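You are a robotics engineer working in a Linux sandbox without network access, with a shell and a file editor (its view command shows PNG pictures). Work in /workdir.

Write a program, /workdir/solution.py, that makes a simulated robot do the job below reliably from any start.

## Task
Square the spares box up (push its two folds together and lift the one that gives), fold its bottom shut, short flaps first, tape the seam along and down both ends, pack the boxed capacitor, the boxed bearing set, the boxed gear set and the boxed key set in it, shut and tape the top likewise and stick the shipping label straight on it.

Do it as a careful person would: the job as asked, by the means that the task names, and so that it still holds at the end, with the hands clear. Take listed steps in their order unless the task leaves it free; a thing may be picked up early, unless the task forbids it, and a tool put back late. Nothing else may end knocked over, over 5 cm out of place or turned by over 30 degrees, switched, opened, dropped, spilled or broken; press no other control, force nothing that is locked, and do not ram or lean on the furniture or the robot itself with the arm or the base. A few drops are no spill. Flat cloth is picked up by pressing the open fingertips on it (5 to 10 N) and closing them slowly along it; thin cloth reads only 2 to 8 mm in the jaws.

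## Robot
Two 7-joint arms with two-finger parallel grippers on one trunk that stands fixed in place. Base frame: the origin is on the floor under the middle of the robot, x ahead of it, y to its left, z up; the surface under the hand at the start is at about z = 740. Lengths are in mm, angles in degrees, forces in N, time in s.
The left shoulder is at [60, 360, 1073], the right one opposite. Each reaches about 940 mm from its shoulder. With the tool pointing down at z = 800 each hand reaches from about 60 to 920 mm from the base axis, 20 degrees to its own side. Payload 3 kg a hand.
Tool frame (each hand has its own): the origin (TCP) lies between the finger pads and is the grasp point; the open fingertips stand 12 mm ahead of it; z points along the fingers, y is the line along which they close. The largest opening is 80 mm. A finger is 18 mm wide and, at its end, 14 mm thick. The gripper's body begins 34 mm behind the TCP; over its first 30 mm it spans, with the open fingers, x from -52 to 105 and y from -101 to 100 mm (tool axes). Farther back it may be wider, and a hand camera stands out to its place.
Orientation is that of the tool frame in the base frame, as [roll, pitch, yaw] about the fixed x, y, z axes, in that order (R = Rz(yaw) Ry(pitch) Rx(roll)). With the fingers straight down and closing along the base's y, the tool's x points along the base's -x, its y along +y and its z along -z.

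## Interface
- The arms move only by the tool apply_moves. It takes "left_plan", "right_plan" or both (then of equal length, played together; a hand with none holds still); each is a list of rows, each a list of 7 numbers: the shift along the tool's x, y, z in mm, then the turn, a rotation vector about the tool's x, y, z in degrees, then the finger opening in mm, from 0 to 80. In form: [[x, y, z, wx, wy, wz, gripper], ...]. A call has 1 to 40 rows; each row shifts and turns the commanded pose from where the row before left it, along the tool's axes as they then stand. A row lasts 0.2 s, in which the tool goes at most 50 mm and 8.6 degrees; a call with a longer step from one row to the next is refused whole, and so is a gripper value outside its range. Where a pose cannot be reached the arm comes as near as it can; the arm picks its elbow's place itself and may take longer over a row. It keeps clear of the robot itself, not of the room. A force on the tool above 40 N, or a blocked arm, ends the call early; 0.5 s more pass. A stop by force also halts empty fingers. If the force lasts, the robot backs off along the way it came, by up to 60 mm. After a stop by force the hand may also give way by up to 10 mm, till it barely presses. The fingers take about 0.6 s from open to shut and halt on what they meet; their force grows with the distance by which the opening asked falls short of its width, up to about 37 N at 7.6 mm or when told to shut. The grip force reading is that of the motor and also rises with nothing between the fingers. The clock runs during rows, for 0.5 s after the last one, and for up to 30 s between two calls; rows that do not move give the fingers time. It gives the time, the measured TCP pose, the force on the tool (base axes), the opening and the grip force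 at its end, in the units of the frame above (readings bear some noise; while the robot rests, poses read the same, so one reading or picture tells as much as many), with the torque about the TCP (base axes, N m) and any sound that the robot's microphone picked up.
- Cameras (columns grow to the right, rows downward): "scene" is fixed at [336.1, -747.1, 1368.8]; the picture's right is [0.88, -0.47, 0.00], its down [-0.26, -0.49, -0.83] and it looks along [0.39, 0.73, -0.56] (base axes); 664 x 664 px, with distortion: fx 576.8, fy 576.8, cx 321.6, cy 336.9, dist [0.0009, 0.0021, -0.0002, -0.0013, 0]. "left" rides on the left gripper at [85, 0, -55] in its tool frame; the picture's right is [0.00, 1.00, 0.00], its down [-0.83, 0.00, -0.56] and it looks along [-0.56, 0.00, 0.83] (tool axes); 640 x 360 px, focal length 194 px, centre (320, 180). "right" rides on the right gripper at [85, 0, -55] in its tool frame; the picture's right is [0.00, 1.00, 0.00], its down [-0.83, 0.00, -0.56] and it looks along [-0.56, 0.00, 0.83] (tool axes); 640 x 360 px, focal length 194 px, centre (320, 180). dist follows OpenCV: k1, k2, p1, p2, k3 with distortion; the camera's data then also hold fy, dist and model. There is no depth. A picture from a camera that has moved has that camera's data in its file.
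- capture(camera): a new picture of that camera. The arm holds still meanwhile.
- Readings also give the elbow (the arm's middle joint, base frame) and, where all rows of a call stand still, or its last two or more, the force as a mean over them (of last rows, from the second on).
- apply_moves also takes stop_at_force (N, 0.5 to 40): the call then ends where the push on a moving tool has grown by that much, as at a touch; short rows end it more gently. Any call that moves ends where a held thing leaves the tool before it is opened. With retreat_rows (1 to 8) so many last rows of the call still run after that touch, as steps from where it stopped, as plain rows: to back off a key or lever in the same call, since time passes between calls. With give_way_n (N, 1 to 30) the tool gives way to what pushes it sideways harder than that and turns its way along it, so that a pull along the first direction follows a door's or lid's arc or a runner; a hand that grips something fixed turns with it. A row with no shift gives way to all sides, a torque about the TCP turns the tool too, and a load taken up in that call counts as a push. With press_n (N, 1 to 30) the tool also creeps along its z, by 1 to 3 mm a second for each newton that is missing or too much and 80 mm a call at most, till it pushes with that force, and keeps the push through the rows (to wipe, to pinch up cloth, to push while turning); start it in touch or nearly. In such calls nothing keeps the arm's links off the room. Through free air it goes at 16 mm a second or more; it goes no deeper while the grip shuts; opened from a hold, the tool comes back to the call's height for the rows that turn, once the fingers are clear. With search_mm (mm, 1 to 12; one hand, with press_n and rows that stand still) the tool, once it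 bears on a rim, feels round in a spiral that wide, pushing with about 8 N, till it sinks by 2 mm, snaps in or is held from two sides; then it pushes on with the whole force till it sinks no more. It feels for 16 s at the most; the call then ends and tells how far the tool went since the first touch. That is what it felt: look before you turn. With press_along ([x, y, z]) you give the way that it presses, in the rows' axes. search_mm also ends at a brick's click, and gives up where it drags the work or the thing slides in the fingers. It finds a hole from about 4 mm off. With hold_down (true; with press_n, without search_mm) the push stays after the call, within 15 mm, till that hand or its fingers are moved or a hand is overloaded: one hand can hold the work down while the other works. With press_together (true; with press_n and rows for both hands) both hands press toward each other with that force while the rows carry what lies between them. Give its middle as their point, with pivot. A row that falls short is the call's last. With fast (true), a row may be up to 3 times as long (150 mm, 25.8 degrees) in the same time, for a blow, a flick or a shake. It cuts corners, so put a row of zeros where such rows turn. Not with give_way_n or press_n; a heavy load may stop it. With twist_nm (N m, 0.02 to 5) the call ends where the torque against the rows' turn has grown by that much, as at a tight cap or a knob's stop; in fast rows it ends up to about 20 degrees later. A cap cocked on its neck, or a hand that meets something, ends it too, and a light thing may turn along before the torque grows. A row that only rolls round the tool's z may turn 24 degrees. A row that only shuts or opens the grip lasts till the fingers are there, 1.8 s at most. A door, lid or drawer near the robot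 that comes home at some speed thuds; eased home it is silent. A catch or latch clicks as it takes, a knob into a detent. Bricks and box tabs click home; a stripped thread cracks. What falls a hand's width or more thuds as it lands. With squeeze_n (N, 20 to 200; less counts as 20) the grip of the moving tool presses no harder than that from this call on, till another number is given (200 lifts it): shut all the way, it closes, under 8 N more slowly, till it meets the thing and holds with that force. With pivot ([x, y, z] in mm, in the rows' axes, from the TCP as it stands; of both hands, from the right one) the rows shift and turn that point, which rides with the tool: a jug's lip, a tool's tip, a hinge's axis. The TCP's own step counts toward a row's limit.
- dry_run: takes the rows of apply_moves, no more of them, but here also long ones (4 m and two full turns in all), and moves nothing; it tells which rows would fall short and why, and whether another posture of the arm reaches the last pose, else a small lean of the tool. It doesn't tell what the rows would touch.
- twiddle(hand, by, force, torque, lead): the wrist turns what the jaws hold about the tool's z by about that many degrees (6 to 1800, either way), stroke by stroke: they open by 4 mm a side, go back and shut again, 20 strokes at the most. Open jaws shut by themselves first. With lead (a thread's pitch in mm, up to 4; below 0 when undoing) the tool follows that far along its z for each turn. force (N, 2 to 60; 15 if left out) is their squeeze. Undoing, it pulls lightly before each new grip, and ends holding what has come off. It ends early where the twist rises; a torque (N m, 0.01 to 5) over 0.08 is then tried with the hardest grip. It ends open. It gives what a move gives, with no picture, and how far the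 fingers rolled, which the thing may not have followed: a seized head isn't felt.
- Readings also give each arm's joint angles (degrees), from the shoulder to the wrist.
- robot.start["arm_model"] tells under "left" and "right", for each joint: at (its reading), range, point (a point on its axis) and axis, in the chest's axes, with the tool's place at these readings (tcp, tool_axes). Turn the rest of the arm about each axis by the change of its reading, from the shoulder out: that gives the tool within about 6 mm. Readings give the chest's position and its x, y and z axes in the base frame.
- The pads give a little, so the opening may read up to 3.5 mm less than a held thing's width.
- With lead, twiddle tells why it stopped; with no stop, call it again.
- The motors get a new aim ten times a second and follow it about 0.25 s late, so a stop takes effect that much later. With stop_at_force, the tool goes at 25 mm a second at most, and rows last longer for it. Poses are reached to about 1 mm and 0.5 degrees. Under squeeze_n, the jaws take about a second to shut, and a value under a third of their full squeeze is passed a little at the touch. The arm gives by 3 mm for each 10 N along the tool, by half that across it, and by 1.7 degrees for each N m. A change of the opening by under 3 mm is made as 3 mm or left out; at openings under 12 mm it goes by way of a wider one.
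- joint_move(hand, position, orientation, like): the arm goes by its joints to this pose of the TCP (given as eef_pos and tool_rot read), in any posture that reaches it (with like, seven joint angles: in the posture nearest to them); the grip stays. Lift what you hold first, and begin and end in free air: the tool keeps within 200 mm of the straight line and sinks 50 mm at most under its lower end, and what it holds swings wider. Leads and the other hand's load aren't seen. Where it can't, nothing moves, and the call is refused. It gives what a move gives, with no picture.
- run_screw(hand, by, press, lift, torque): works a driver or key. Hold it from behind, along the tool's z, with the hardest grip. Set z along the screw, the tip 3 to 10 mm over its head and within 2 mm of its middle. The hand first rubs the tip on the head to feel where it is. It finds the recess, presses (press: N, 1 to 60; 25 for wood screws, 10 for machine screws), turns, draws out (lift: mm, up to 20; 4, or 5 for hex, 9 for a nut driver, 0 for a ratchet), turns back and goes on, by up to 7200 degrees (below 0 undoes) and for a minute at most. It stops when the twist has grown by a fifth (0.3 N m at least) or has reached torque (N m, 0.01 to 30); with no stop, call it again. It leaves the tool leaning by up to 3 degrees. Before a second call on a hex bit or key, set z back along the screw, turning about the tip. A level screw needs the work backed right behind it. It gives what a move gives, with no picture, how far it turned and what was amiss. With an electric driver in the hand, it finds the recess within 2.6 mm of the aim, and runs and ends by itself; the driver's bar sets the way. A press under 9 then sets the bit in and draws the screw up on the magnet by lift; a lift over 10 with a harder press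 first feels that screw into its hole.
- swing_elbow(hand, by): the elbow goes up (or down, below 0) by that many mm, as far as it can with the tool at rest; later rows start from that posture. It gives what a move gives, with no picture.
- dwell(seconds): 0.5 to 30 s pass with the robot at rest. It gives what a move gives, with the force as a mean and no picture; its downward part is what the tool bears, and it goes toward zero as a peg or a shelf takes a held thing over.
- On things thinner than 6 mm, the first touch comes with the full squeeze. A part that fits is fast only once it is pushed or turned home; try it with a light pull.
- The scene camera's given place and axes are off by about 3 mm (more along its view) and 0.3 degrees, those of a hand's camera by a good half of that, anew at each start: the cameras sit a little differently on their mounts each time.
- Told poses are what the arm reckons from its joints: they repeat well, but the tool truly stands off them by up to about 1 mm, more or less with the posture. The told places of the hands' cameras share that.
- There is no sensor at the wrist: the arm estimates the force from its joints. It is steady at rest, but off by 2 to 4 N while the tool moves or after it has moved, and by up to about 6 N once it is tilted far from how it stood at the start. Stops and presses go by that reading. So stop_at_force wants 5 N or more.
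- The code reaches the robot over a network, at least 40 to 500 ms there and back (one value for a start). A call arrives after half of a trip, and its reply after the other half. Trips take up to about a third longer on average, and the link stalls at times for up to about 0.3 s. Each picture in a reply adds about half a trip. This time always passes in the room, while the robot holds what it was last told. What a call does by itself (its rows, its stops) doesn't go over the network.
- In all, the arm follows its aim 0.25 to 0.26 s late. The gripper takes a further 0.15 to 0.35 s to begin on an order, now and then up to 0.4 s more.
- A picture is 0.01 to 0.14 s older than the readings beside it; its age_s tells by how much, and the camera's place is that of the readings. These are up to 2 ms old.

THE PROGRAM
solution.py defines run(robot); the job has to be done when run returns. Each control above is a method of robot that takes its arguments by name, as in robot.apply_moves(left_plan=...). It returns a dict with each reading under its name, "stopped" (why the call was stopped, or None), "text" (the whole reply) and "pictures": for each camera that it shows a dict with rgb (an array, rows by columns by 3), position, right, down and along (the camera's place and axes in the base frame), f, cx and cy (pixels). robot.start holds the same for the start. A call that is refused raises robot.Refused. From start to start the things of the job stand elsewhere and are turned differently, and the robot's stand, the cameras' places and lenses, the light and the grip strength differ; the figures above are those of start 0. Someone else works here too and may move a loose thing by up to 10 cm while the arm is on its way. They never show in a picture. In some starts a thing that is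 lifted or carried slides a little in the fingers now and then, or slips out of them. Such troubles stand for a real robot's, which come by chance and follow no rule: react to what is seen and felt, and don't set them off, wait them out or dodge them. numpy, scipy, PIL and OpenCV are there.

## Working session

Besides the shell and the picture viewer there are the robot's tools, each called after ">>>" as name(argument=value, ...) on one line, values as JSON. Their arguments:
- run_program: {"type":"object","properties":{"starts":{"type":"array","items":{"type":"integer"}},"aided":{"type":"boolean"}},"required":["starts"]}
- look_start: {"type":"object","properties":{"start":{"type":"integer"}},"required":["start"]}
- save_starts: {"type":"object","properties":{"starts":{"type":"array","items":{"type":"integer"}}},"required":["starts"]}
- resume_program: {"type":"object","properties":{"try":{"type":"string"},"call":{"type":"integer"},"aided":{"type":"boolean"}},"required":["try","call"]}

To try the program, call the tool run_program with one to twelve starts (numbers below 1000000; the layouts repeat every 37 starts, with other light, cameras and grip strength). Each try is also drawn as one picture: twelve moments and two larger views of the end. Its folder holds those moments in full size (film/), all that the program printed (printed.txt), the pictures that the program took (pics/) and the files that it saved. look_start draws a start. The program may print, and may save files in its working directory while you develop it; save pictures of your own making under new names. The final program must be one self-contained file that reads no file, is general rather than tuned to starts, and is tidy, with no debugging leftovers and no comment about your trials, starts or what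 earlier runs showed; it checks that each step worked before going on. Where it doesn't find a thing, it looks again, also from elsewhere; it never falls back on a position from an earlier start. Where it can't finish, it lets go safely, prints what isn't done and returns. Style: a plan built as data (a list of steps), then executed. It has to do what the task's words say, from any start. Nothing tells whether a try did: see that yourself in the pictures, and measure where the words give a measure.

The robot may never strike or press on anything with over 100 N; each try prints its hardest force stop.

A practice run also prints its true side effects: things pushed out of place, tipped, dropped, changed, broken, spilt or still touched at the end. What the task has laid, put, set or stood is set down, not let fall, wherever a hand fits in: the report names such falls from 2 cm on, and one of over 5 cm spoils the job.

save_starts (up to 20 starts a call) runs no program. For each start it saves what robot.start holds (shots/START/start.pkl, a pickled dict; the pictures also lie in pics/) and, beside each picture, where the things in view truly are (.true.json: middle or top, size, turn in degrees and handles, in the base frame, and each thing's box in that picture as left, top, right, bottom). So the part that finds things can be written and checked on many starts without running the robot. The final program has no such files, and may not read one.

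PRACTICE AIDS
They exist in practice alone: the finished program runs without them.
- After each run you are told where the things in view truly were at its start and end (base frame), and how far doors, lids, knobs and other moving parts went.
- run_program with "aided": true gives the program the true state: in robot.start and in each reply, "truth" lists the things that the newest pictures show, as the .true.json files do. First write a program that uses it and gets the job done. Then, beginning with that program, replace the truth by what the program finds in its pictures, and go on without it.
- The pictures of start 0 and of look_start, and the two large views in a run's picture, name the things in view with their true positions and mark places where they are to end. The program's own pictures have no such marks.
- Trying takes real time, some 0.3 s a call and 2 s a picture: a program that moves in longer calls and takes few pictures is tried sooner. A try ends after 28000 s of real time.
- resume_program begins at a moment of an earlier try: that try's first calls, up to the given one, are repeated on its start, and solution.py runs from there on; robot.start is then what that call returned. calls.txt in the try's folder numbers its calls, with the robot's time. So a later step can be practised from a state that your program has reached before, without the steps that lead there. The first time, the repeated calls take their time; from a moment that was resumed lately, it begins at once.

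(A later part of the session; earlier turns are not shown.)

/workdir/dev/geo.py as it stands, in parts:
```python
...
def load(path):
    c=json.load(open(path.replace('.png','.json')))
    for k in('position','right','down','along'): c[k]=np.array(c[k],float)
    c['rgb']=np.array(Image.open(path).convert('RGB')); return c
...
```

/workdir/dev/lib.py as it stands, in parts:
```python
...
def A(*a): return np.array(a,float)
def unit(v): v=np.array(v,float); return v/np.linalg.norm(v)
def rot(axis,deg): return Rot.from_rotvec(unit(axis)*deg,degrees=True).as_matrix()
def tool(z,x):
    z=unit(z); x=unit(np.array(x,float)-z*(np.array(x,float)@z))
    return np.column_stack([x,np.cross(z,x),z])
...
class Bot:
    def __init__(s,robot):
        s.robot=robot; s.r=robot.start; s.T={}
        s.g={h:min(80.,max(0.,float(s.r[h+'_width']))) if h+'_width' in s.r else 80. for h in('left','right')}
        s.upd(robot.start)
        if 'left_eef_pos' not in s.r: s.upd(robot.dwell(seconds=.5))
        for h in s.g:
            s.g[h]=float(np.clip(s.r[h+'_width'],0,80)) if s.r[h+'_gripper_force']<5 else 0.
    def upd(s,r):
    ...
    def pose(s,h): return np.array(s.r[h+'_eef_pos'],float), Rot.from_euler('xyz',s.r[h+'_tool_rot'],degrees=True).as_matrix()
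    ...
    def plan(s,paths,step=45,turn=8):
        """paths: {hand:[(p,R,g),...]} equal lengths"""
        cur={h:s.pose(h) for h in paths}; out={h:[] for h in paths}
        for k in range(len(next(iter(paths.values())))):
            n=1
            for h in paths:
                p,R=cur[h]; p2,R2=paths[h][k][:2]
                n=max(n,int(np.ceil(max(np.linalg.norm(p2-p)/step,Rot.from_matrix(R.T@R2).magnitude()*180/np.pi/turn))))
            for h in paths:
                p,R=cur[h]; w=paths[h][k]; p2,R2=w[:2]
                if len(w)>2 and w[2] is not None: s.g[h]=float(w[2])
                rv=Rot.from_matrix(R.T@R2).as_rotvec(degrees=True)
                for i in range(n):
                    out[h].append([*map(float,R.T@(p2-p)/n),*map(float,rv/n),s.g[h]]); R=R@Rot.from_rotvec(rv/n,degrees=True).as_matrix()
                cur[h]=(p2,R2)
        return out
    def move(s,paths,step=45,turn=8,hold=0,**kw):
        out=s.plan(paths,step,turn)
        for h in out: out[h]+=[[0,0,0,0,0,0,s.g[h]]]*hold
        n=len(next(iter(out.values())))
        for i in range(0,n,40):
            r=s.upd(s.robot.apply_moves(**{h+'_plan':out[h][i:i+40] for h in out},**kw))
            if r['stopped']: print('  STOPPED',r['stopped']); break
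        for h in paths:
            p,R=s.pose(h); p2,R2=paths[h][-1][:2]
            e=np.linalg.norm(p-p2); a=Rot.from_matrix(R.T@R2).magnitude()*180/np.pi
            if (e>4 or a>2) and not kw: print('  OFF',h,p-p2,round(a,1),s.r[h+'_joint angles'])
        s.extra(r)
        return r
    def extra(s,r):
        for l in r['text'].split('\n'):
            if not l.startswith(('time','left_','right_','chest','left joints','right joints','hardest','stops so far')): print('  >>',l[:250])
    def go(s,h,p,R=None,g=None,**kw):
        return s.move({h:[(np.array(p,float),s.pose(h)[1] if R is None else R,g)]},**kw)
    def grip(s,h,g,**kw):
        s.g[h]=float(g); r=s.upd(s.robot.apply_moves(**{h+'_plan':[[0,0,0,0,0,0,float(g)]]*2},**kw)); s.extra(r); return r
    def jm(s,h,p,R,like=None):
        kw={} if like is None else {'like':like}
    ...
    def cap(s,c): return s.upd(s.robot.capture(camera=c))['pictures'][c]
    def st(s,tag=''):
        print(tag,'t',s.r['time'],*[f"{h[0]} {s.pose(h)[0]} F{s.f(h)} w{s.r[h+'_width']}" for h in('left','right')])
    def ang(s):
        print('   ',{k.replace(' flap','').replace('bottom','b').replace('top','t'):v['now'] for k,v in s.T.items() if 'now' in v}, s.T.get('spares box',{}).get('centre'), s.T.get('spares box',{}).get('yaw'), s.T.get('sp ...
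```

View /workdir/v/a.png

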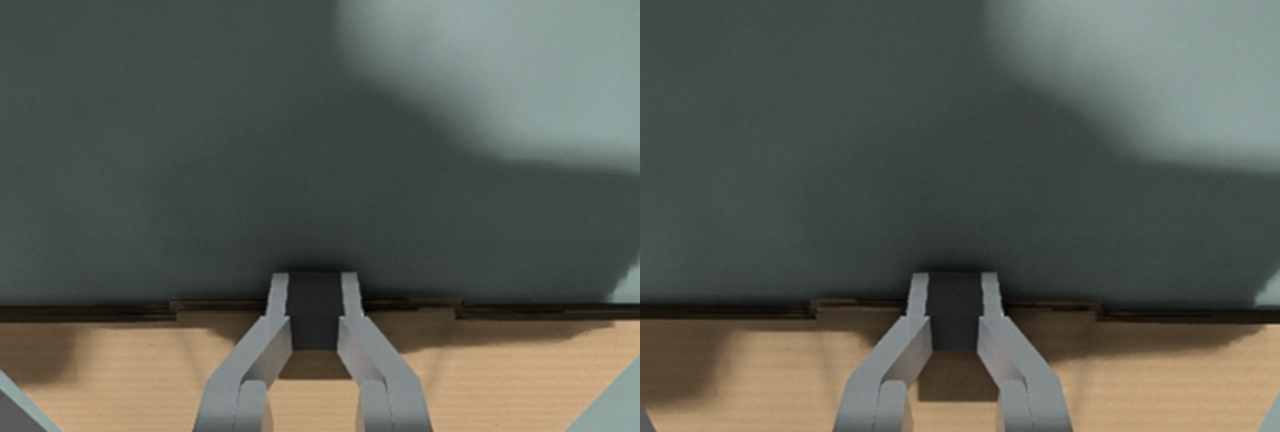

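>>> resume_program(try="005_start4", call=10, aided=true)

```text
start 4: the program ran to its end; ended at 36 s after 19 calls; force stops 0; side effects: order box is still touched; order box right is still touched; order box back is still touched; order box left is still touched; picture: runs/006_start4/film.png
truly, at the start (base frame, mm): spares box middle [537.0, 22.0, 742.0], turned -87.0 degrees; boxed capacitor middle [654.0, 286.0, 767.0], turned 37.0 degrees; spares box inside top [492.0, 19.0, 818.0], turned -87.0 degrees; boxed bearing set middle [736.0, 347.0, 766.0], turned 42.0 degrees; boxed gear set middle [589.0, 368.0, 769.0], turned 32.0 degrees; boxed key set middle [665.0, 437.0, 765.0], turned 48.0 degrees; shipping label middle [817.0, -300.0, 815.0], turned -72.0 degrees; spares box back bottom flap middle [456.0, -133.0, 751.0], turned to 0.0 degrees (shut 90.0, open 0.0); spares box back wall middle [545.0, -128.0, 751.0], turned to 178.0 degrees (shut 90.0, open 0.0); spares box front bottom flap middle [448.0, 17.0, 742.0], turned to 0.0 degrees (shut 90.0, open 0.0); spares box left bottom flap middle [450.0, 52.0, 748.0], turned to 0.0 degrees (shut 90.0, open 0.0); spares box left wall middle [535.0, 57.0, 748.0], turned to 2.0 degrees (shut 90.0, open 0.0); spares box right bottom flap middle [462.0, -168.0, 744.0], turned to -0.0 degrees (shut 90.0, open 0.0); spares box right wall middle [547.0, -163.0, 744.0], turned to 2.0 degrees (shut 90.0, open 0.0); spares box back top flap middle [633.0, -123.0, 751.0], turned to 0.0 degrees (shut 90.0, open 0.0); spares box front top flap middle [626.0, 26.0, 742.0], turned to 0.0 degrees (shut 90.0, open 0.0)
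truly, at the end (base frame, mm): spares box middle [537.0, 38.0, 742.0], turned -87.0 degrees; boxed capacitor middle [654.0, 286.0, 767.0], turned 37.0 degrees; boxed bearing set middle [736.0, 347.0, 766.0], turned 42.0 degrees; shipping label middle [817.0, -300.0, 815.0], turned -72.0 degrees; spares box left wall middle [536.0, 73.0, 748.0], turned to 2.0 degrees (shut 90.0, open 0.0); spares box right wall middle [547.0, -147.0, 744.0], turned to 2.0 degrees (shut 90.0, open 0.0); spares box back wall middle [545.0, -111.0, 751.0], turned to 178.0 degrees (shut 90.0, open 0.0); spares box left bottom flap middle [451.0, 69.0, 748.0], turned to 0.0 degrees (shut 90.0, open 0.0); spares box right bottom flap middle [462.0, -151.0, 744.0], turned to -0.0 degrees (shut 90.0, open 0.0); spares box left top flap middle [620.0, 78.0, 748.0], turned to 0.0 degrees (shut 90.0, open 0.0); spares box right top flap middle [631.0, -142.0, 744.0], turned to -0.0 degrees (shut 90.0, open 0.0); spares box back bottom flap middle [456.0, -116.0, 751.0], turned to 0.0 degrees (shut 90.0, open 0.0); spares box front bottom flap middle [449.0, 34.0, 742.0], turned to 0.0 degrees (shut 90.0, open 0.0); spares box back top flap middle [634.0, -107.0, 751.0], turned to 0.0 degrees (shut 90.0, open 0.0); spares box front top flap middle [626.0, 43.0, 742.0], turned to 0.0 degrees (shut 90.0, open 0.0); picking board middle [658.0, 360.0, 746.0], turned 40.0 degrees
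truly, parts that move: spares box back bottom flap turns from 90 (shut) to 0 (open) degrees: 0 at the start, 0 to 0 on the way, 0 at the end; spares box back wall turns from 90 (shut) to 0 (open) degrees: 178 at the start, 178 to 178 on the way, 178 at the end; spares box front bottom flap turns from 90 (shut) to 0 (open) degrees: 0 at the start, 0 to 0 on the way, 0 at the end; spares box left bottom flap turns from 90 (shut) to 0 (open) degrees: 0 at the start, 0 to 0 on the way, 0 at the end; spares box left wall turns from 90 (shut) to 0 (open) degrees: 2 at the start, 2 to 2 on the way, 2 at the end; spares box right bottom flap turns from 90 (shut) to 0 (open) degrees: -0 at the start, -0 to -0 on the way, -0 at the end; spares box right wall turns from 90 (shut) to 0 (open) degrees: 2 at the start, 2 to 2 on the way, 2 at the end; spares box back top flap turns from 90 (shut) to 0 (open) degrees: 0 at the start, 0 to 0 on the way, 0 at the end
0 t 16.5 l [530.2 148.8 753.4] F[0.9 4.3 1.7] w0.0 r [ 550.7 -238.3  753.5] F[ 0.4 -4.5 -0.1] w0.0
1 t 17.9 l [530.7 149.5 753.6] F[0.6 5.5 2.4] w0.0 r [ 550.5 -237.5  753.5] F[ 0.1 -6.3  0.9] w0.0
2 t 19.2 l [530.8 149.9 753.6] F[0.5 6.3 2.3] w0.0 r [ 550.9 -237.   753.4] F[-0.6 -6.6  0.1] w0.0
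    {'left wall': 2.0, 'right wall': 2.0, 'back wall': 178.0, 'left b': 0.0, 'right b': -0.0, 'left t': 0.0, 'right t': -0.0, 'back b': 0.0, 'front b': 0.0} [537.0, 32.0, 742.0] -87.0 0
3 t 21.0 l [530.8 150.7 753.3] F[0.4 7.9 2.9] w0.0 r [ 551.3 -235.8  753.1] F[ 0.  -8.9  1.3] w0.0
4 t 22.4 l [530.9 151.2 753.3] F[0.5 9.3 3.1] w0.0 r [ 550.7 -235.5  753.4] F[ -0.4 -10.5   0.1] w0.0
5 t 23.7 l [530.8 151.8 753.4] F[ 0.2 10.6  3.2] w0.0 r [ 551.  -234.9  753.6] F[  0.9 -11.    1.3] w0.0
    {'left wall': 2.0, 'right wall': 2.0, 'back wall': 178.0, 'left b': 0.0, 'right b': -0.0, 'left t': 0.0, 'right t': -0.0, 'back b': 0.0, 'front b': 0.0} [537.0, 34.0, 742.0] -87.0 0
6 t 25.5 l [530.7 152.4 753.4] F[ 0.1 11.8  3.4] w0.0 r [ 550.7 -234.3  753.5] F[  1.5 -13.3   2.4] w0.0
7 t 26.8 l [530.7 152.9 753.5] F[ 0.3 13.3  3.7] w0.0 r [ 550.5 -233.9  753.5] F[  1.1 -15.    1.8] w0.0
8 t 28.2 l [530.9 153.1 753.3] F[ 0.4 13.5  3.8] w0.0 r [ 550.1 -233.7  753.4] F[  1.5 -15.9   1.9] w0.0
    {'left wall': 2.0, 'right wall': 2.0, 'back wall': 178.0, 'left b': 0.0, 'right b': -0.0, 'left t': 0.0, 'right t': -0.0, 'back b': 0.0, 'front b': 0.0} [537.0, 35.0, 742.0] -87.0 0
9 t 30.0 l [530.6 153.8 753.5] F[ 0.2 15.3  4.1] w0.0 r [ 550.7 -233.   753.4] F[  0.3 -17.1   2. ] w0.0
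10 t 31.3 l [530.9 154.8 753.3] F[ 0.  17.7  4.5] w0.0 r [ 550.7 -231.8  753.1] F[  1.1 -20.2   2. ] w0.0
11 t 32.7 l [530.9 155.2 753.3] F[-0.1 18.2  4.6] w0.0 r [ 550.7 -231.5  753. ] F[  0.4 -20.1   1.9] w0.0
    {'left wall': 2.0, 'right wall': 2.0, 'back wall': 178.0, 'left b': 0.0, 'right b': -0.0, 'left t': 0.0, 'right t': -0.0, 'back b': 0.0, 'front b': 0.0} [537.0, 37.0, 742.0] -87.0 0
12 t 34.4 l [530.8 155.5 753.4] F[-0.3 19.3  4.7] w0.0 r [ 551.1 -231.4  753.3] F[  0.6 -21.2   2.5] w0.0
13 t 35.8 l [531.  156.3 753.3] F[-0.4 21.3  5.2] w0.0 r [ 550.3 -230.6  753.4] F[  0.2 -23.5   1.7] w0.0
    {'left wall': 2.0, 'right wall': 2.0, 'back wall': 178.0, 'left b': 0.0, 'right b': -0.0, 'left t': 0.0, 'right t': -0.0, 'back b': 0.0, 'front b': 0.0} [537.0, 38.0, 742.0] -87.0 0
```

```bash
cd /workdir; python3 - <<'E'
s=open('dev/lib.py').read()
s=s.replace("""        for h in s.g:
            s.g[h]=""","""        s.cmd={h:s.pose(h) for h in s.g}
        for h in s.g:
            s.g[h]=""")
s=s.replace("cur={h:s.pose(h) for h in paths}; out","cur={h:s.cmd[h] for h in paths}; out")
s=s.replace("""            if r['stopped']: print('  STOPPED',r['stopped']); break
""","""            if r['stopped']: break
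        for h in paths: s.cmd[h]=(np.array(paths[h][-1][0],float),paths[h][-1][1])
        if r['stopped'] or 'out of reach' in r['text'] or any(k in kw for k in('press_n','give_way_n')):
            for h in paths: s.cmd[h]=s.pose(h)
""")
s=s.replace("s.pose(h)[1] if R is None","s.cmd[h][1] if R is None")
s=s.replace("**kw)); s.extra(r); return r\n    def cap","**kw)); s.extra(r); s.cmd[h]=s.pose(h); return r\n    def cap")
s=s.replace("if (e>4 or a>2) and not kw","if (e>15 or a>4) and not kw")
s=s.replace("""        print('   ',{k.replace(' flap','').replace('bottom','b').replace('top','t'):v['now'] for k,v in s.T.items() if 'now' in v},""","""        g=lambda n: s.T.get(n,{}).get('now')
        print('    wall',g('left wall'),g('right wall'),'bot LRFB',[g(f'{w} bottom flap') for w in('left','right','front','back')],'top',[g(f'{w} top flap') for w in('left','right','front','back')],""")
open('dev/lib.py','w').write(s)
E
cat > solution.py <<'E'
import sys; sys.path.insert(0,'/workdir/dev')
from lib import *
def run(robot):
    b=Bot(robot)
    t=b.T['spares box']; a=np.radians(t['yaw']); u=A(np.cos(a),np.sin(a),0); c=A(*t['centre'][:2],740); v=np.cross(Z,u)
    PA=c-u*110; PB=c+u*110; PC=PB+u*150
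    def fin(side,al,z,gap):
        d=u*side  # outward
        zz=-Z*np.cos(np.radians(al))-d*np.sin(np.radians(al)); R=tool(zz,-u)
        inn=unit(-d-zz*(-d@zz))
        corner=(PA if side<0 else PC)+d*gap+Z*z
        return corner-zz*12-inn*9,R
    def both(al,zl,gl,ar,zr,gr,**k): b.move({'left':[(*fin(-1,al,zl,gl),0)],'right':[(*fin(1,ar,zr,gr),0)]},hold=2,**k)
    def rep(tag): b.st(tag); b.cap('left'); b.ang()
    both(0,120,8,0,120,8)
    both(0,1.5,8,0,1.5,8); both(0,1.5,-6,0,1.5,-6,step=3); rep('pushed')
    for z in (10,25,50):
        both(0,z,-8-z*z/740,0,1.5,-6,step=4); rep(z)
    both(0,1.5,-6,0,1.5,-6,step=6); both(0,1.5,8,0,1.5,8); rep('free')
    for zr in (10.5,8.5):
        both(7,3,8,7,zr,8); both(7,3,-4,7,zr,-4,step=2); rep('tilt'); both(7,3,-10,7,zr,-10,step=2); rep('tilt')
        if b.T['left wall']['now']>3: break
E
```

```text
(no output)
```

>>> run_program(starts=[4], aided=true)

```text
start 4: the program ran to its end; ended at 33 s after 23 calls; force stops 0; side effects: order box is still touched; order box right is still touched; order box back is still touched; order box left is still touched; picture: runs/007_start4/film.png
truly, at the start (base frame, mm): spares box middle [537.0, 22.0, 742.0], turned -87.0 degrees; boxed capacitor middle [654.0, 286.0, 767.0], turned 37.0 degrees; spares box inside top [492.0, 19.0, 818.0], turned -87.0 degrees; boxed bearing set middle [736.0, 347.0, 766.0], turned 42.0 degrees; boxed gear set middle [589.0, 368.0, 769.0], turned 32.0 degrees; boxed key set middle [665.0, 437.0, 765.0], turned 48.0 degrees; shipping label middle [817.0, -300.0, 815.0], turned -72.0 degrees; spares box back bottom flap middle [456.0, -133.0, 751.0], turned to 0.0 degrees (shut 90.0, open 0.0); spares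 box back wall middle [545.0, -128.0, 751.0], turned to 178.0 degrees (shut 90.0, open 0.0); spares box front bottom flap middle [448.0, 17.0, 742.0], turned to 0.0 degrees (shut 90.0, open 0.0); spares box left bottom flap middle [450.0, 52.0, 748.0], turned to 0.0 degrees (shut 90.0, open 0.0); spares box left wall middle [535.0, 57.0, 748.0], turned to 2.0 degrees (shut 90.0, open 0.0); spares box right bottom flap middle [462.0, -168.0, 744.0], turned to -0.0 degrees (shut 90.0, open 0.0); spares box right wall middle [547.0, -163.0, 744.0], turned to 2.0 degrees (shut 90.0, open 0.0); spares box back top flap middle [633.0, -123.0, 751.0], turned to 0.0 degrees (shut 90.0, open 0.0); spares box front top flap middle [626.0, 26.0, 742.0], turned to 0.0 degrees (shut 90.0, open 0.0)
truly, at the end (base frame, mm): spares box middle [536.0, 22.0, 742.0], turned -87.0 degrees; shipping label middle [817.0, -300.0, 815.0], turned -72.0 degrees; spares box left wall middle [535.0, 57.0, 748.0], turned to 2.1 degrees (shut 90.0, open 0.0); spares box right wall middle [545.0, -163.0, 744.0], turned to 2.1 degrees (shut 90.0, open 0.0); spares box left top flap middle [619.0, 61.0, 748.0], turned to 0.0 degrees (shut 90.0, open 0.0); spares box back wall middle [544.0, -128.0, 751.0], turned to 177.9 degrees (shut 90.0, open 0.0); spares box left bottom flap middle [450.0, 53.0, 748.0], turned to 0.0 degrees (shut 90.0, open 0.0); spares box right bottom flap middle [460.0, -167.0, 744.0], turned to -0.0 degrees (shut 90.0, open 0.0); spares box back top flap middle [632.0, -124.0, 751.0], turned to 0.0 degrees (shut 90.0, open 0.0); spares box front top flap middle [625.0, 26.0, 742.0], turned to 0.0 degrees (shut 90.0, open 0.0); spares box front bottom flap middle [448.0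, 17.0, 742.0], turned to 0.0 degrees (shut 90.0, open 0.0); spares box back bottom flap middle [455.0, -132.0, 751.0], turned to 0.0 degrees (shut 90.0, open 0.0); picking board middle [658.0, 360.0, 746.0], turned 40.0 degrees; red tape gun middle [661.0, -474.0, 769.0], turned 0.0 degrees; label feeder middle [842.0, -292.0, 777.0], turned -72.0 degrees
truly, parts that move: spares box back bottom flap turns from 90 (shut) to 0 (open) degrees: 0 at the start, 0 to 0 on the way, 0 at the end; spares box back wall turns from 90 (shut) to 0 (open) degrees: 178 at the start, 166 to 178 on the way, 177.9 at the end; spares box front bottom flap turns from 90 (shut) to 0 (open) degrees: 0 at the start, 0 to 0 on the way, 0 at the end; spares box left bottom flap turns from 90 (shut) to 0 (open) degrees: 0 at the start, 0 to 0 on the way, 0 at the end; spares box left wall turns from 90 (shut) to 0 (open) degrees: 2 at the start, 2 to 14 on the way, 2.1 at the end; spares box right bottom flap turns from 90 (shut) to 0 (open) degrees: -0 at the start, -0 to -0 on the way, -0 at the end; spares box right wall turns from 90 (shut) to 0 (open) degrees: 2 at the start, 2 to 14 on the way, 2.1 at the end; spares box back top flap turns from 90 (shut) to 0 (open) degrees: 0 at the start, 0 to 0 on the way, 0 at the end
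pushed t 7.2 l [531.4 140.4 753.7] F[-1.2 13.6  3.1] w0.0 r [ 551.2 -246.4  754. ] F[  1.1 -12.4   0. ] w0.0
    wall 2.0 2.0 bot LRFB [0.0, -0.0, 0.0, 0.0] top [0.0, -0.0, 0.0, 0.0] [537.0, 22.0, 742.0] -87.0 0
10 t 9.3 l [531.5 139.7 760.4] F[-0.7 16.6  0.8] w0.0 r [ 551.  -247.1  752.8] F[  0.9 -14.2  -0.8] w0.0
    wall 2.0 2.0 bot LRFB [0.0, -0.0, 0.0, 0.0] top [0.0, -0.0, 0.0, 0.0] [537.0, 21.0, 746.0] -87.0 1
25 t 11.7 l [531.1 138.7 776. ] F[ 0.5 16.2  2.4] w0.0 r [ 550.9 -247.3  752.7] F[  0.7 -14.6  -0.8] w0.0
    wall 7.5 7.5 bot LRFB [0.0, -0.0, 0.0, 0.0] top [0.0, 0.0, 0.0, 0.0] [536.0, 21.0, 753.0] -87.0 6
50 t 14.6 l [532.1 135.3 801.8] F[ 0.4 14.2  2.6] w0.0 r [ 550.8 -246.9  752.4] F[  0.7 -13.6  -1.3] w0.0
    wall 14.0 14.0 bot LRFB [0.0, -0.0, 0.0, 0.0] top [0.0, 0.0, 0.0, 0.0] [537.0, 20.0, 765.0] -87.0 12
free t 19.3 l [530.5 148.3 754.3] F[ 0.6 -0.5  1.2] w0.0 r [ 551.3 -254.8  753.7] F[-0.5  0.5 -0.6] w0.0
    wall 2.0 2.0 bot LRFB [0.0, -0.0, 0.0, 0.0] top [0.0, 0.0, 0.0, 0.0] [536.0, 22.0, 742.0] -87.0 0
tilt t 23.6 l [531.1 141.4 753.8] F[0.2 8.6 0.6] w0.0 r [ 551.4 -247.9  761.9] F[-0.3 -8.2  0.2] w0.0
    wall 2.0 2.0 bot LRFB [0.0, -0.0, 0.0, 0.0] top [0.0, 0.0, 0.0, 0.0] [536.0, 22.0, 742.0] -87.0 0
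tilt t 25.9 l [531.5 141.2 753.8] F[-1.6 22.   3.4] w0.0 r [ 552.  -247.7  761.6] F[  0.4 -21.6   0.4] w0.0
    wall 2.1 2.1 bot LRFB [0.0, -0.0, 0.0, 0.0] top [0.0, 0.0, 0.0, 0.0] [537.0, 22.0, 742.0] -87.0 0
tilt t 30.2 l [531.5 141.8 754.1] F[1.8 8.5 1.4] w0.0 r [ 551.3 -247.9  759.3] F[ 0.2 -7.9 -0.3] w0.0
    wall 2.0 2.0 bot LRFB [0.0, -0.0, 0.0, 0.0] top [0.0, 0.0, 0.0, 0.0] [536.0, 22.0, 742.0] -87.0 0
tilt t 32.5 l [532.  141.3 753.8] F[ 1.2 23.5  1.1] w0.0 r [ 551.6 -247.8  759.4] F[  1.2 -22.8  -1.1] w0.0
    wall 2.1 2.1 bot LRFB [0.0, -0.0, 0.0, 0.0] top [0.0, 0.0, 0.0, 0.0] [536.0, 22.0, 742.0] -87.0 0
```

```bash
cd /workdir
cat > solution.py <<'E'
import sys; sys.path.insert(0,'/workdir/dev')
from lib import *
def run(robot):
    b=Bot(robot)
    t=b.T['spares box']; a=np.radians(t['yaw']); u=A(np.cos(a),np.sin(a),0); c=A(*t['centre'][:2],740); v=np.cross(Z,u)
    PA=c-u*110; PB=c+u*110; PC=PB+u*150
    def fin(side,al,corner,x=-u):
        d=u*side
        zz=-Z*np.cos(np.radians(al))-d*np.sin(np.radians(al)); R=tool(zz,x)
        inn=unit(-d-zz*(-d@zz))
        return corner-zz*12-inn*9,R,0
    def rep(tag): b.st(tag); b.cap('right'); b.ang()
    def arc(th,push): return PB-u*(220*np.cos(np.radians(th))-push)+Z*(1.5+220*np.sin(np.radians(th)))
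    b.move({'left':[fin(-1,0,PA-u*8+Z*z) for z in (120,1.5)],'right':[fin(1,0,PC+u*8+Z*z,u) for z in(120,1.5)]},hold=2)
    R0=fin(1,0,PC-u*6+Z*1.5,u)
    b.move({'left':[fin(-1,0,arc(0,6))],'right':[R0]},hold=2,step=3)
    b.move({'left':[fin(-1,0,arc(th,8)) for th in range(2,21,2)],'right':[R0]*10},hold=2,step=5); rep(20)
    R0=fin(1,15,PC-u*2+Z*6,u)
    b.move({'left':[fin(-1,0,arc(th,4)) for th in range(22,41,2)],'right':[R0]*10},hold=2,step=8); rep(40)
    b.move({'left':[fin(-1,(th-40),arc(th,2)) for th in range(42,61,2)],'right':[R0]*10},hold=2,step=8); rep(60)
    b.cap('scene')
    for th in (50,40,30,20):
        b.move({'left':[fin(-1,max(0,th-40),arc(th,0))]},hold=2,step=8); rep(th)
E
```

```text
(no output)
```

>>> run_program(starts=[4], aided=true)

```text
start 4: the program ran to its end; ended at 30 s after 17 calls; force stops 0; side effects: order box is still touched; order box right is still touched; order box left is still touched; picture: runs/008_start4/film.png
truly, at the start (base frame, mm): spares box middle [537.0, 22.0, 742.0], turned -87.0 degrees; boxed capacitor middle [654.0, 286.0, 767.0], turned 37.0 degrees; spares box inside top [492.0, 19.0, 818.0], turned -87.0 degrees; boxed bearing set middle [736.0, 347.0, 766.0], turned 42.0 degrees; boxed gear set middle [589.0, 368.0, 769.0], turned 32.0 degrees; boxed key set middle [665.0, 437.0, 765.0], turned 48.0 degrees; shipping label middle [817.0, -300.0, 815.0], turned -72.0 degrees; spares box back bottom flap middle [456.0, -133.0, 751.0], turned to 0.0 degrees (shut 90.0, open 0.0); spares box back wall middle [545.0, -128.0, 751.0], turned to 178.0 degrees (shut 90.0, open 0.0); spares box front bottom flap middle [448.0, 17.0, 742.0], turned to 0.0 degrees (shut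 90.0, open 0.0); spares box left bottom flap middle [450.0, 52.0, 748.0], turned to 0.0 degrees (shut 90.0, open 0.0); spares box left wall middle [535.0, 57.0, 748.0], turned to 2.0 degrees (shut 90.0, open 0.0); spares box right bottom flap middle [462.0, -168.0, 744.0], turned to -0.0 degrees (shut 90.0, open 0.0); spares box right wall middle [547.0, -163.0, 744.0], turned to 2.0 degrees (shut 90.0, open 0.0); spares box back top flap middle [633.0, -123.0, 751.0], turned to 0.0 degrees (shut 90.0, open 0.0); spares box front top flap middle [626.0, 26.0, 742.0], turned to 0.0 degrees (shut 90.0, open 0.0)
truly, at the end (base frame, mm): spares box middle [537.0, 16.0, 778.0], turned -87.0 degrees; boxed capacitor middle [654.0, 286.0, 767.0], turned 37.0 degrees; spares box inside top [493.0, -12.0, 851.0], turned -87.0 degrees; boxed bearing set middle [736.0, 347.0, 766.0], turned 42.0 degrees; boxed gear set middle [589.0, 368.0, 769.0], turned 32.0 degrees; boxed key set middle [665.0, 437.0, 765.0], turned 48.0 degrees; shipping label middle [817.0, -300.0, 815.0], turned -72.0 degrees; spares box left wall middle [535.0, 44.0, 824.0], turned to 23.1 degrees (shut 90.0, open 0.0); spares box right wall middle [546.0, -163.0, 746.0], turned to 23.1 degrees (shut 90.0, open 0.0); spares box left top flap middle [620.0, 49.0, 824.0], turned to 0.0 degrees (shut 90.0, open 0.0); spares box back wall middle [545.0, -135.0, 792.0], turned to 156.9 degrees (shut 90.0, open 0.0); spares box left bottom flap middle [450.0, 40.0, 824.0], turned to 0.0 degrees (shut 90.0, open 0.0); spares box right top flap middle [631.0, -158.0, 746.0], turned to 0.0 degrees (shut 90.0, open 0.0); spares box right bottom flap middle [461.0, -167.0, 746.0], turned to -0.0 degrees (shut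 90.0, open 0.0); spares box back top flap middle [633.0, -130.0, 792.0], turned to 0.0 degrees (shut 90.0, open 0.0); spares box back bottom flap middle [456.0, -139.0, 792.0], turned to 0.0 degrees (shut 90.0, open 0.0)
truly, parts that move: spares box back bottom flap turns from 90 (shut) to 0 (open) degrees: 0 at the start, 0 to 0 on the way, 0 at the end; spares box back wall turns from 90 (shut) to 0 (open) degrees: 178 at the start, 116 to 178 on the way, 156.9 at the end; spares box front bottom flap turns from 90 (shut) to 0 (open) degrees: 0 at the start, 0 to 0 on the way, 0 at the end; spares box left bottom flap turns from 90 (shut) to 0 (open) degrees: 0 at the start, 0 to 0 on the way, 0 at the end; spares box left wall turns from 90 (shut) to 0 (open) degrees: 2 at the start, 2 to 64 on the way, 23.1 at the end; spares box right bottom flap turns from 90 (shut) to 0 (open) degrees: -0 at the start, -0 to -0 on the way, -0 at the end; spares box right wall turns from 90 (shut) to 0 (open) degrees: 2 at the start, 2 to 64 on the way, 23.1 at the end; spares box back top flap turns from 90 (shut) to 0 (open) degrees: 0 at the start, 0 to 0 on the way, 0 at the end
20 t 11.4 l [533.  126.4 829.4] F[ 1.  17.1  5.8] w0.0 r [ 550.7 -248.4  752.5] F[  0.7 -17.1  -2.1] w0.0
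    wall 21.4 21.4 bot LRFB [0.0, -0.0, 0.0, 0.0] top [0.0, 0.0, 0.0, 0.0] [538.0, 15.0, 779.0] -87.0 20
40 t 15.1 l [534.7  87.4 896.4] F[0.5 7.2 5.7] w0.0 r [ 551.  -250.7  754.7] F[-0.5 -6.  -0.8] w0.0
    wall 43.2 43.2 bot LRFB [0.0, -0.0, 0.0, 0.0] top [0.0, 0.0, 0.0, 0.0] [539.0, -4.0, 813.0] -87.0 40
60 t 18.6 l [537.5  33.1 942.7] F[-0.9  5.   4.4] w0.0 r [ 551.  -249.4  754.9] F[-0.5 -3.3 -1.6] w0.0
    wall 64.0 64.0 bot LRFB [0.0, -0.0, 0.0, 0.0] top [0.0, 0.0, 0.0, 0.0] [540.0, -31.0, 838.0] -87.0 60
50 t 21.5 l [535.5  64.9 921.3] F[0.4 2.6 3.2] w0.0 r [ 551.2 -248.9  755. ] F[-0.3 -1.9 -1. ] w0.0
    wall 53.3 53.3 bot LRFB [0.0, -0.0, 0.0, 0.0] top [0.0, 0.0, 0.0, 0.0] [539.0, -15.0, 826.0] -87.0 50
40 t 24.1 l [533.6  90.3 895.5] F[0.1 2.8 2.6] w0.0 r [ 551.2 -248.9  755.2] F[-0.6 -1.9 -0.6] w0.0
    wall 43.1 43.1 bot LRFB [0.0, -0.0, 0.0, 0.0] top [0.0, 0.0, 0.0, 0.0] [538.0, -2.0, 812.0] -87.0 39
30 t 26.6 l [532.8 111.4 864.1] F[0.2 2.8 1.4] w0.0 r [ 551.1 -248.9  755.2] F[-0.8 -2.  -0.5] w0.0
    wall 33.1 33.1 bot LRFB [0.0, -0.0, 0.0, 0.0] top [0.0, 0.0, 0.0, 0.0] [537.0, 8.0, 796.0] -87.0 30
20 t 29.2 l [531.1 127.5 828.9] F[1.4 2.6 0.8] w0.0 r [ 551.3 -248.8  755.4] F[-0.6 -2.1 -0.1] w0.0
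    wall 23.1 23.1 bot LRFB [0.0, -0.0, 0.0, 0.0] top [0.0, 0.0, 0.0, 0.0] [537.0, 16.0, 778.0] -87.0 19
```

```bash
cd /workdir; cat > solution.py <<'E'
import sys; sys.path.insert(0,'/workdir/dev')
from lib import *
def run(robot):
    b=Bot(robot)
    t=b.T['spares box']; a=np.radians(t['yaw']); u=A(np.cos(a),np.sin(a),0); c=A(*t['centre'][:2],740); v=np.cross(Z,u)
    PA=c-u*110; PB=c+u*110; PC=PB+u*150
    def fin(side,al,corner,back=3):
        d=u*side
        zz=-Z*np.cos(np.radians(al))-d*np.sin(np.radians(al)); R=tool(zz,d)
        inn=unit(-d-zz*(-d@zz))
        return corner+zz*(back-12)-inn*9,R,0
    def rep(tag): b.st(tag); b.cap('right'); b.ang()
    def state(th,w,push):
        T=np.radians(th); L=np.sqrt(220**2+150**2+66000*np.cos(T)); gam=np.arcsin(220*np.sin(T)/L)
        ps=gam*w   # roll: 0 = right wall on table, gam = AC level
        B=PB+Z*(3.5+2*w)
        C=B+150*(u*np.cos(ps)+Z*np.sin(ps)); Aa=B+220*(-u*np.cos(T-ps)+Z*np.sin(T-ps))
        e=unit(C-Aa); out=3.5*min(1.41,1/max(.1,np.cos(T/2)))*np.sin(T/2)*1.4
        al=np.clip((th-60)*.5,0,32)
        return fin(-1,al,Aa+e*(push-out)+Z*1),fin(1,np.clip((th-90)*.3,0,10),C-e*(push-out)+Z*1)
    def seq(S,**k):
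        P=[state(*s) for s in S]; b.move({'left':[p[0] for p in P],'right':[p[1] for p in P]},hold=2,**k)
    b.move({'left':[fin(-1,0,PA-u*8+Z*z) for z in (120,4.5)],'right':[fin(1,0,PC+u*8+Z*z) for z in(120,4.5)]},hold=2)
    seq([(0,0,7)],step=3)
    seq([(th,0,8) for th in range(2,17,2)],step=6); rep(16)
    seq([(th,min(1,(th-16)/30),np.interp(th,[16,50],[8,4])) for th in range(18,61,3)],step=10); rep(60)
    for th0,th1 in((60,75),(75,90),(90,105),(105,120),(120,105),(105,90),(90,75),(75,60)):
        seq([(th,1,3) for th in np.linspace(th0,th1,6)[1:]],step=10); rep(th1)
        if th1==90 and th0<90: b.cap('scene')
E
```

```text
(no output)
```

>>> run_program(starts=[4], aided=true)

```text
start 4: the program ran to its end; ended at 37 s after 23 calls; force stops 0; side effects: order box right is still touched; order box back is still touched; order box left is still touched; picture: runs/009_start4/film.png
truly, at the start (base frame, mm): spares box middle [537.0, 22.0, 742.0], turned -87.0 degrees; boxed capacitor middle [654.0, 286.0, 767.0], turned 37.0 degrees; spares box inside top [492.0, 19.0, 818.0], turned -87.0 degrees; boxed bearing set middle [736.0, 347.0, 766.0], turned 42.0 degrees; boxed gear set middle [589.0, 368.0, 769.0], turned 32.0 degrees; boxed key set middle [665.0, 437.0, 765.0], turned 48.0 degrees; shipping label middle [817.0, -300.0, 815.0], turned -72.0 degrees; spares box back bottom flap middle [456.0, -133.0, 751.0], turned to 0.0 degrees (shut 90.0, open 0.0); spares box back wall middle [545.0, -128.0, 751.0], turned to 178.0 degrees (shut 90.0, open 0.0); spares box front bottom flap middle [448.0, 17.0, 742.0], turned to 0.0 degrees (shut 90.0, open 0.0); spares box left bottom flap middle [450.0, 52.0, 748.0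], turned to 0.0 degrees (shut 90.0, open 0.0); spares box left wall middle [535.0, 57.0, 748.0], turned to 2.0 degrees (shut 90.0, open 0.0); spares box right bottom flap middle [462.0, -168.0, 744.0], turned to -0.0 degrees (shut 90.0, open 0.0); spares box right wall middle [547.0, -163.0, 744.0], turned to 2.0 degrees (shut 90.0, open 0.0); spares box back top flap middle [633.0, -123.0, 751.0], turned to 0.0 degrees (shut 90.0, open 0.0); spares box front top flap middle [626.0, 26.0, 742.0], turned to 0.0 degrees (shut 90.0, open 0.0)
truly, at the end (base frame, mm): spares box middle [538.0, 12.0, 786.0], turned -87.0 degrees; boxed capacitor middle [654.0, 286.0, 767.0], turned 37.0 degrees; boxed bearing set middle [736.0, 347.0, 766.0], turned 42.0 degrees; boxed gear set middle [589.0, 368.0, 769.0], turned 32.0 degrees; boxed key set middle [665.0, 437.0, 765.0], turned 48.0 degrees; shipping label middle [817.0, -300.0, 815.0], turned -72.0 degrees; spares box left wall middle [536.0, 54.0, 880.0], turned to 61.5 degrees (shut 90.0, open 0.0); spares box right wall middle [546.0, -149.0, 787.0], turned to 61.5 degrees (shut 90.0, open 0.0); spares box left top flap middle [620.0, 58.0, 880.0], turned to 0.0 degrees (shut 90.0, open 0.0); spares box left bottom flap middle [451.0, 49.0, 880.0], turned to 0.0 degrees (shut 90.0, open 0.0); spares box back wall middle [544.0, -108.0, 881.0], turned to 118.5 degrees (shut 90.0, open 0.0); spares box right bottom flap middle [461.0, -154.0, 787.0], turned to -0.0 degrees (shut 90.0, open 0.0); spares box right top flap middle [631.0, -145.0, 787.0], turned to 0.1 degrees (shut 90.0, open 0.0); spares box back bottom flap middle [455.0, -113.0, 881.0], turned to 0.0 degrees (shut 90.0, open 0.0); spares box back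 top flap middle [633.0, -103.0, 881.0], turned to 0.0 degrees (shut 90.0, open 0.0); spares box front top flap middle [626.0, 17.0, 786.0], turned to -0.0 degrees (shut 90.0, open 0.0)
truly, parts that move: spares box back bottom flap turns from 90 (shut) to 0 (open) degrees: 0 at the start, 0 to 0 on the way, 0 at the end; spares box back wall turns from 90 (shut) to 0 (open) degrees: 178 at the start, 60 to 178 on the way, 118.5 at the end; spares box front bottom flap turns from 90 (shut) to 0 (open) degrees: 0 at the start, 0 to 0 on the way, 0 at the end; spares box left bottom flap turns from 90 (shut) to 0 (open) degrees: 0 at the start, 0 to 0 on the way, 0 at the end; spares box left wall turns from 90 (shut) to 0 (open) degrees: 2 at the start, 2 to 120 on the way, 61.5 at the end; spares box right bottom flap turns from 90 (shut) to 0 (open) degrees: -0 at the start, -0 to -0 on the way, -0 at the end; spares box right wall turns from 90 (shut) to 0 (open) degrees: 2 at the start, 2 to 120 on the way, 61.5 at the end; spares box back top flap turns from 90 (shut) to 0 (open) degrees: 0 at the start, 0 to 0 on the way, 0 at the end
16 t 10.8 l [532.2 132.3 812.4] F[ 0.3 17.3  3.7] w0.0 r [ 550.9 -247.3  753.4] F[  0.7 -17.7  -0.7] w0.0
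    wall 17.5 17.5 bot LRFB [0.0, -0.0, 0.0, 0.0] top [0.0, 0.1, 0.0, 0.0] [538.0, 18.0, 771.0] -87.0 15
60 t 15.7 l [532.  121.5 843.1] F[0.9 1.5 0.5] w0.0 r [ 549.6 -217.3  844. ] F[ 0.1 -1.9 -0.2] w0.0
    wall 62.6 62.6 bot LRFB [0.0, -0.0, 0.0, 0.0] top [0.0, 0.1, 0.0, 0.0] [538.0, 12.0, 787.0] -87.0 24
75 t 18.3 l [532.5 115.2 861.4] F[ 0.8  3.5 -0.2] w0.0 r [ 548.9 -202.5  862.5] F[-0.8 -1.9 -1.8] w0.0
    wall 75.8 75.8 bot LRFB [0.0, -0.0, 0.0, 0.0] top [0.0, 0.1, 0.0, 0.0] [538.0, 8.0, 798.0] -87.0 29
90 t 20.8 l [532.6 106.1 876.1] F[ 0.4  1.9 -0.3] w0.0 r [ 547.3 -183.9  879.1] F[-1.  -1.3 -1.7] w0.0
    wall 90.2 90.2 bot LRFB [0.0, -0.0, 0.0, 0.0] top [0.0, 0.1, 0.0, 0.0] [538.0, 3.0, 807.0] -87.0 33
105 t 23.7 l [533.4  97.6 887.9] F[ 1.7  1.1 -0.5] w0.0 r [ 546.7 -160.4  891.7] F[-1.1 -1.9 -0.7] w0.0
    wall 105.0 105.0 bot LRFB [0.0, -0.0, 0.0, 0.0] top [0.0, 0.1, 0.0, 0.0] [538.0, -2.0, 813.0] -87.0 38
120 t 26.2 l [533.5  90.6 895.9] F[ 1.   1.7 -2.7] w0.0 r [ 545.1 -132.2  899.9] F[-1.1 -1.2 -2.2] w0.0
    wall 120.0 120.0 bot LRFB [0.0, -0.0, 0.0, 0.0] top [0.0, 0.1, 0.0, 0.0] [538.0, -6.0, 818.0] -87.0 41
105 t 28.8 l [533.5  97.6 888.3] F[ 1.1  1.1 -0.9] w0.0 r [ 546.9 -160.8  892.3] F[ 0.7  0.4 -0.4] w0.0
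    wall 104.6 104.6 bot LRFB [0.0, -0.0, 0.0, 0.0] top [0.0, 0.1, -0.0, 0.0] [538.0, 0.0, 811.0] -87.0 39
90 t 31.4 l [532.9 106.4 876.4] F[0.8 1.4 0.4] w0.0 r [ 547.7 -183.3  879.1] F[ 0.5  1.1 -1.2] w0.0
    wall 89.9 89.9 bot LRFB [0.0, -0.0, 0.0, 0.0] top [0.0, 0.1, -0.0, 0.0] [538.0, 5.0, 804.0] -87.0 35
75 t 33.9 l [532.3 114.2 861.6] F[1.3 0.3 0. ] w0.0 r [ 548.8 -202.6  862.9] F[-0.6  0.8  0. ] w0.0
    wall 75.9 75.9 bot LRFB [0.0, -0.0, 0.0, 0.0] top [0.0, 0.1, -0.0, 0.0] [538.0, 9.0, 796.0] -87.0 30
60 t 36.5 l [532.1 121.9 844.1] F[1.8 2.3 1.4] w0.0 r [ 549.4 -218.2  844.6] F[0.7 0.1 2. ] w0.0
    wall 61.4 61.4 bot LRFB [0.0, -0.0, 0.0, 0.0] top [0.0, 0.1, -0.0, 0.0] [538.0, 12.0, 786.0] -87.0 24
```

```bash
cd /workdir
cat > dev/kin.py <<'E'
import numpy as np, pickle
from scipy.spatial.transform import Rotation as Rot
S=pickle.load(open('/workdir/shots/0/start.pkl','rb')); M=S['arm_model']; CH=np.array([0,0,1073.])
def rod(a,t):
    K=np.array([[0,-a[2],a[1]],[a[2],0,-a[0]],[-a[1],a[0],0]]); return np.eye(3)+np.sin(t)*K+(1-np.cos(t))*K@K
class Arm:
    def __init__(s,h):
        m=M[h]; s.q0=np.array(m['at']); s.lim=np.array(m['range']); s.P=np.array(m['point'])+CH; s.a=np.array(m['axis']); s.a/=np.linalg.norm(s.a,axis=1)[:,None]
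        s.tcp=np.array(m['tcp'])+CH; s.R0=Rot.from_matrix(np.array(m['tool_axes']).T).as_matrix()
    def fk(s,q):
        R=np.eye(3); t=np.zeros(3); P=[];Ax=[]
        for i in range(7):
            P.append(R@s.P[i]+t); Ax.append(R@s.a[i]); Ri=rod(s.a[i],np.radians(q[i]-s.q0[i]))
            t=R@(s.P[i]-Ri@s.P[i])+t; R=R@Ri
        return R@s.tcp+t,R@s.R0,np.array(P),np.array(Ax)
    def ik(s,p,R,q,it=60,null=.3):
        q=np.array(q,float); mid=s.lim.mean(1); half=(s.lim[:,1]-s.lim[:,0])/2
        for k in range(it):
            pc,Rc,P,Ax=s.fk(q)
            e=np.r_[(p-pc)/300,Rot.from_matrix(R@Rc.T).as_rotvec()]
            J=np.vstack([np.cross(Ax,pc-P).T/300,Ax.T])
            Ji=J.T@np.linalg.inv(J@J.T+1e-4*np.eye(6))
            x=(q-mid)/half; g=-(x**7)*null*(k<it-8)
            dq=Ji@e+(np.eye(7)-Ji@J)@g
            dq*=min(1,.3/(np.abs(dq).max()+1e-9))
            q=np.clip(q+np.degrees(dq),s.lim[:,0],s.lim[:,1])
            if np.abs(dq).max()<2e-4: break
        pc,Rc,_,_=s.fk(q)
        return q,np.linalg.norm(p-pc)+Rot.from_matrix(R@Rc.T).magnitude()*300
    def margin(s,q): return np.minimum(q-s.lim[:,0],s.lim[:,1]-q).min()
    def follow(s,poses,q=None,it=12):
        q=s.q0 if q is None else q; out=[]
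        for p,R in poses:
            p0,R0,_,_=s.fk(q); rv=Rot.from_matrix(R0.T@R).as_rotvec()
            n=int(max(np.linalg.norm(p-p0)/40,np.linalg.norm(rv)/.14))+1; worst=0; mg=999
            for i in range(1,n+1):
                q,e=s.ik(p0+(p-p0)*i/n,R0@Rot.from_rotvec(rv*i/n).as_matrix(),q,it); worst=max(worst,e); mg=min(mg,s.margin(q))
            out.append((q.copy(),worst,mg))
        return out
ARM={h:Arm(h) for h in('left','right')}
E
cat runs/009_start4/calls.txt | tr '\n' ';'
cat > solution.py <<'E'
import sys; sys.path.insert(0,'/workdir/dev')
from lib import *
def run(robot):
    b=Bot(robot)
    (pl,RL),(pr,RR)=b.pose('left'),b.pose('right')
    u=unit((pr-pl)*[1,1,0]); c=(pl+pr)/2+Z*(-9); 
    pl=pl+u*4; pr=pr-u*4
    def at(ang,c2,open_=0):
        Q=rot(u,ang); return (c2+Q@(pl-c)-u*open_,Q@RL,0),(c2+Q@(pr-c)+u*open_,Q@RR,0)
    def seq(S,**k):
        P=[at(*s) for s in S]; b.move({'left':[p[0] for p in P],'right':[p[1] for p in P]},hold=2,**k)
    c2=A(620,c[1],900)
    seq([(0,c)]+[(a,c2) for a in range(0,91,10)],step=20,turn=5); b.st('turned'); print(b.r['left_joint angles'],b.r['right_joint angles']); b.cap('right'); b.ang()
    c2[2]=867
    seq([(90,c2)],step=8); b.st(); b.cap('right'); b.ang(); b.cap('scene')
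    for o in(15,30,45,60):
        seq([(90,c2,o)],step=8); b.st(o); b.cap('right'); b.ang()
    robot.dwell(seconds=10); b.cap('scene'); b.ang()
E
```

```text
1 4.1 s apply_moves;2 6.4 s apply_moves;3 10.8 s apply_moves;4 11.1 s capture;5 15.7 s apply_moves;6 16.0 s capture;7 18.3 s apply_moves;8 18.5 s capture;9 20.8 s apply_moves;10 21.0 s capture;11 21.4 s capture;12 23.7 s apply_moves;13 23.9 s capture;14 26.2 s apply_moves;15 26.5 s capture;16 28.8 s apply_moves;17 29.1 s capture;18 31.4 s apply_moves;19 31.6 s capture;20 33.9 s apply_moves;21 34.1 s capture;22 36.5 s apply_moves;23 36.7 s capture;
```

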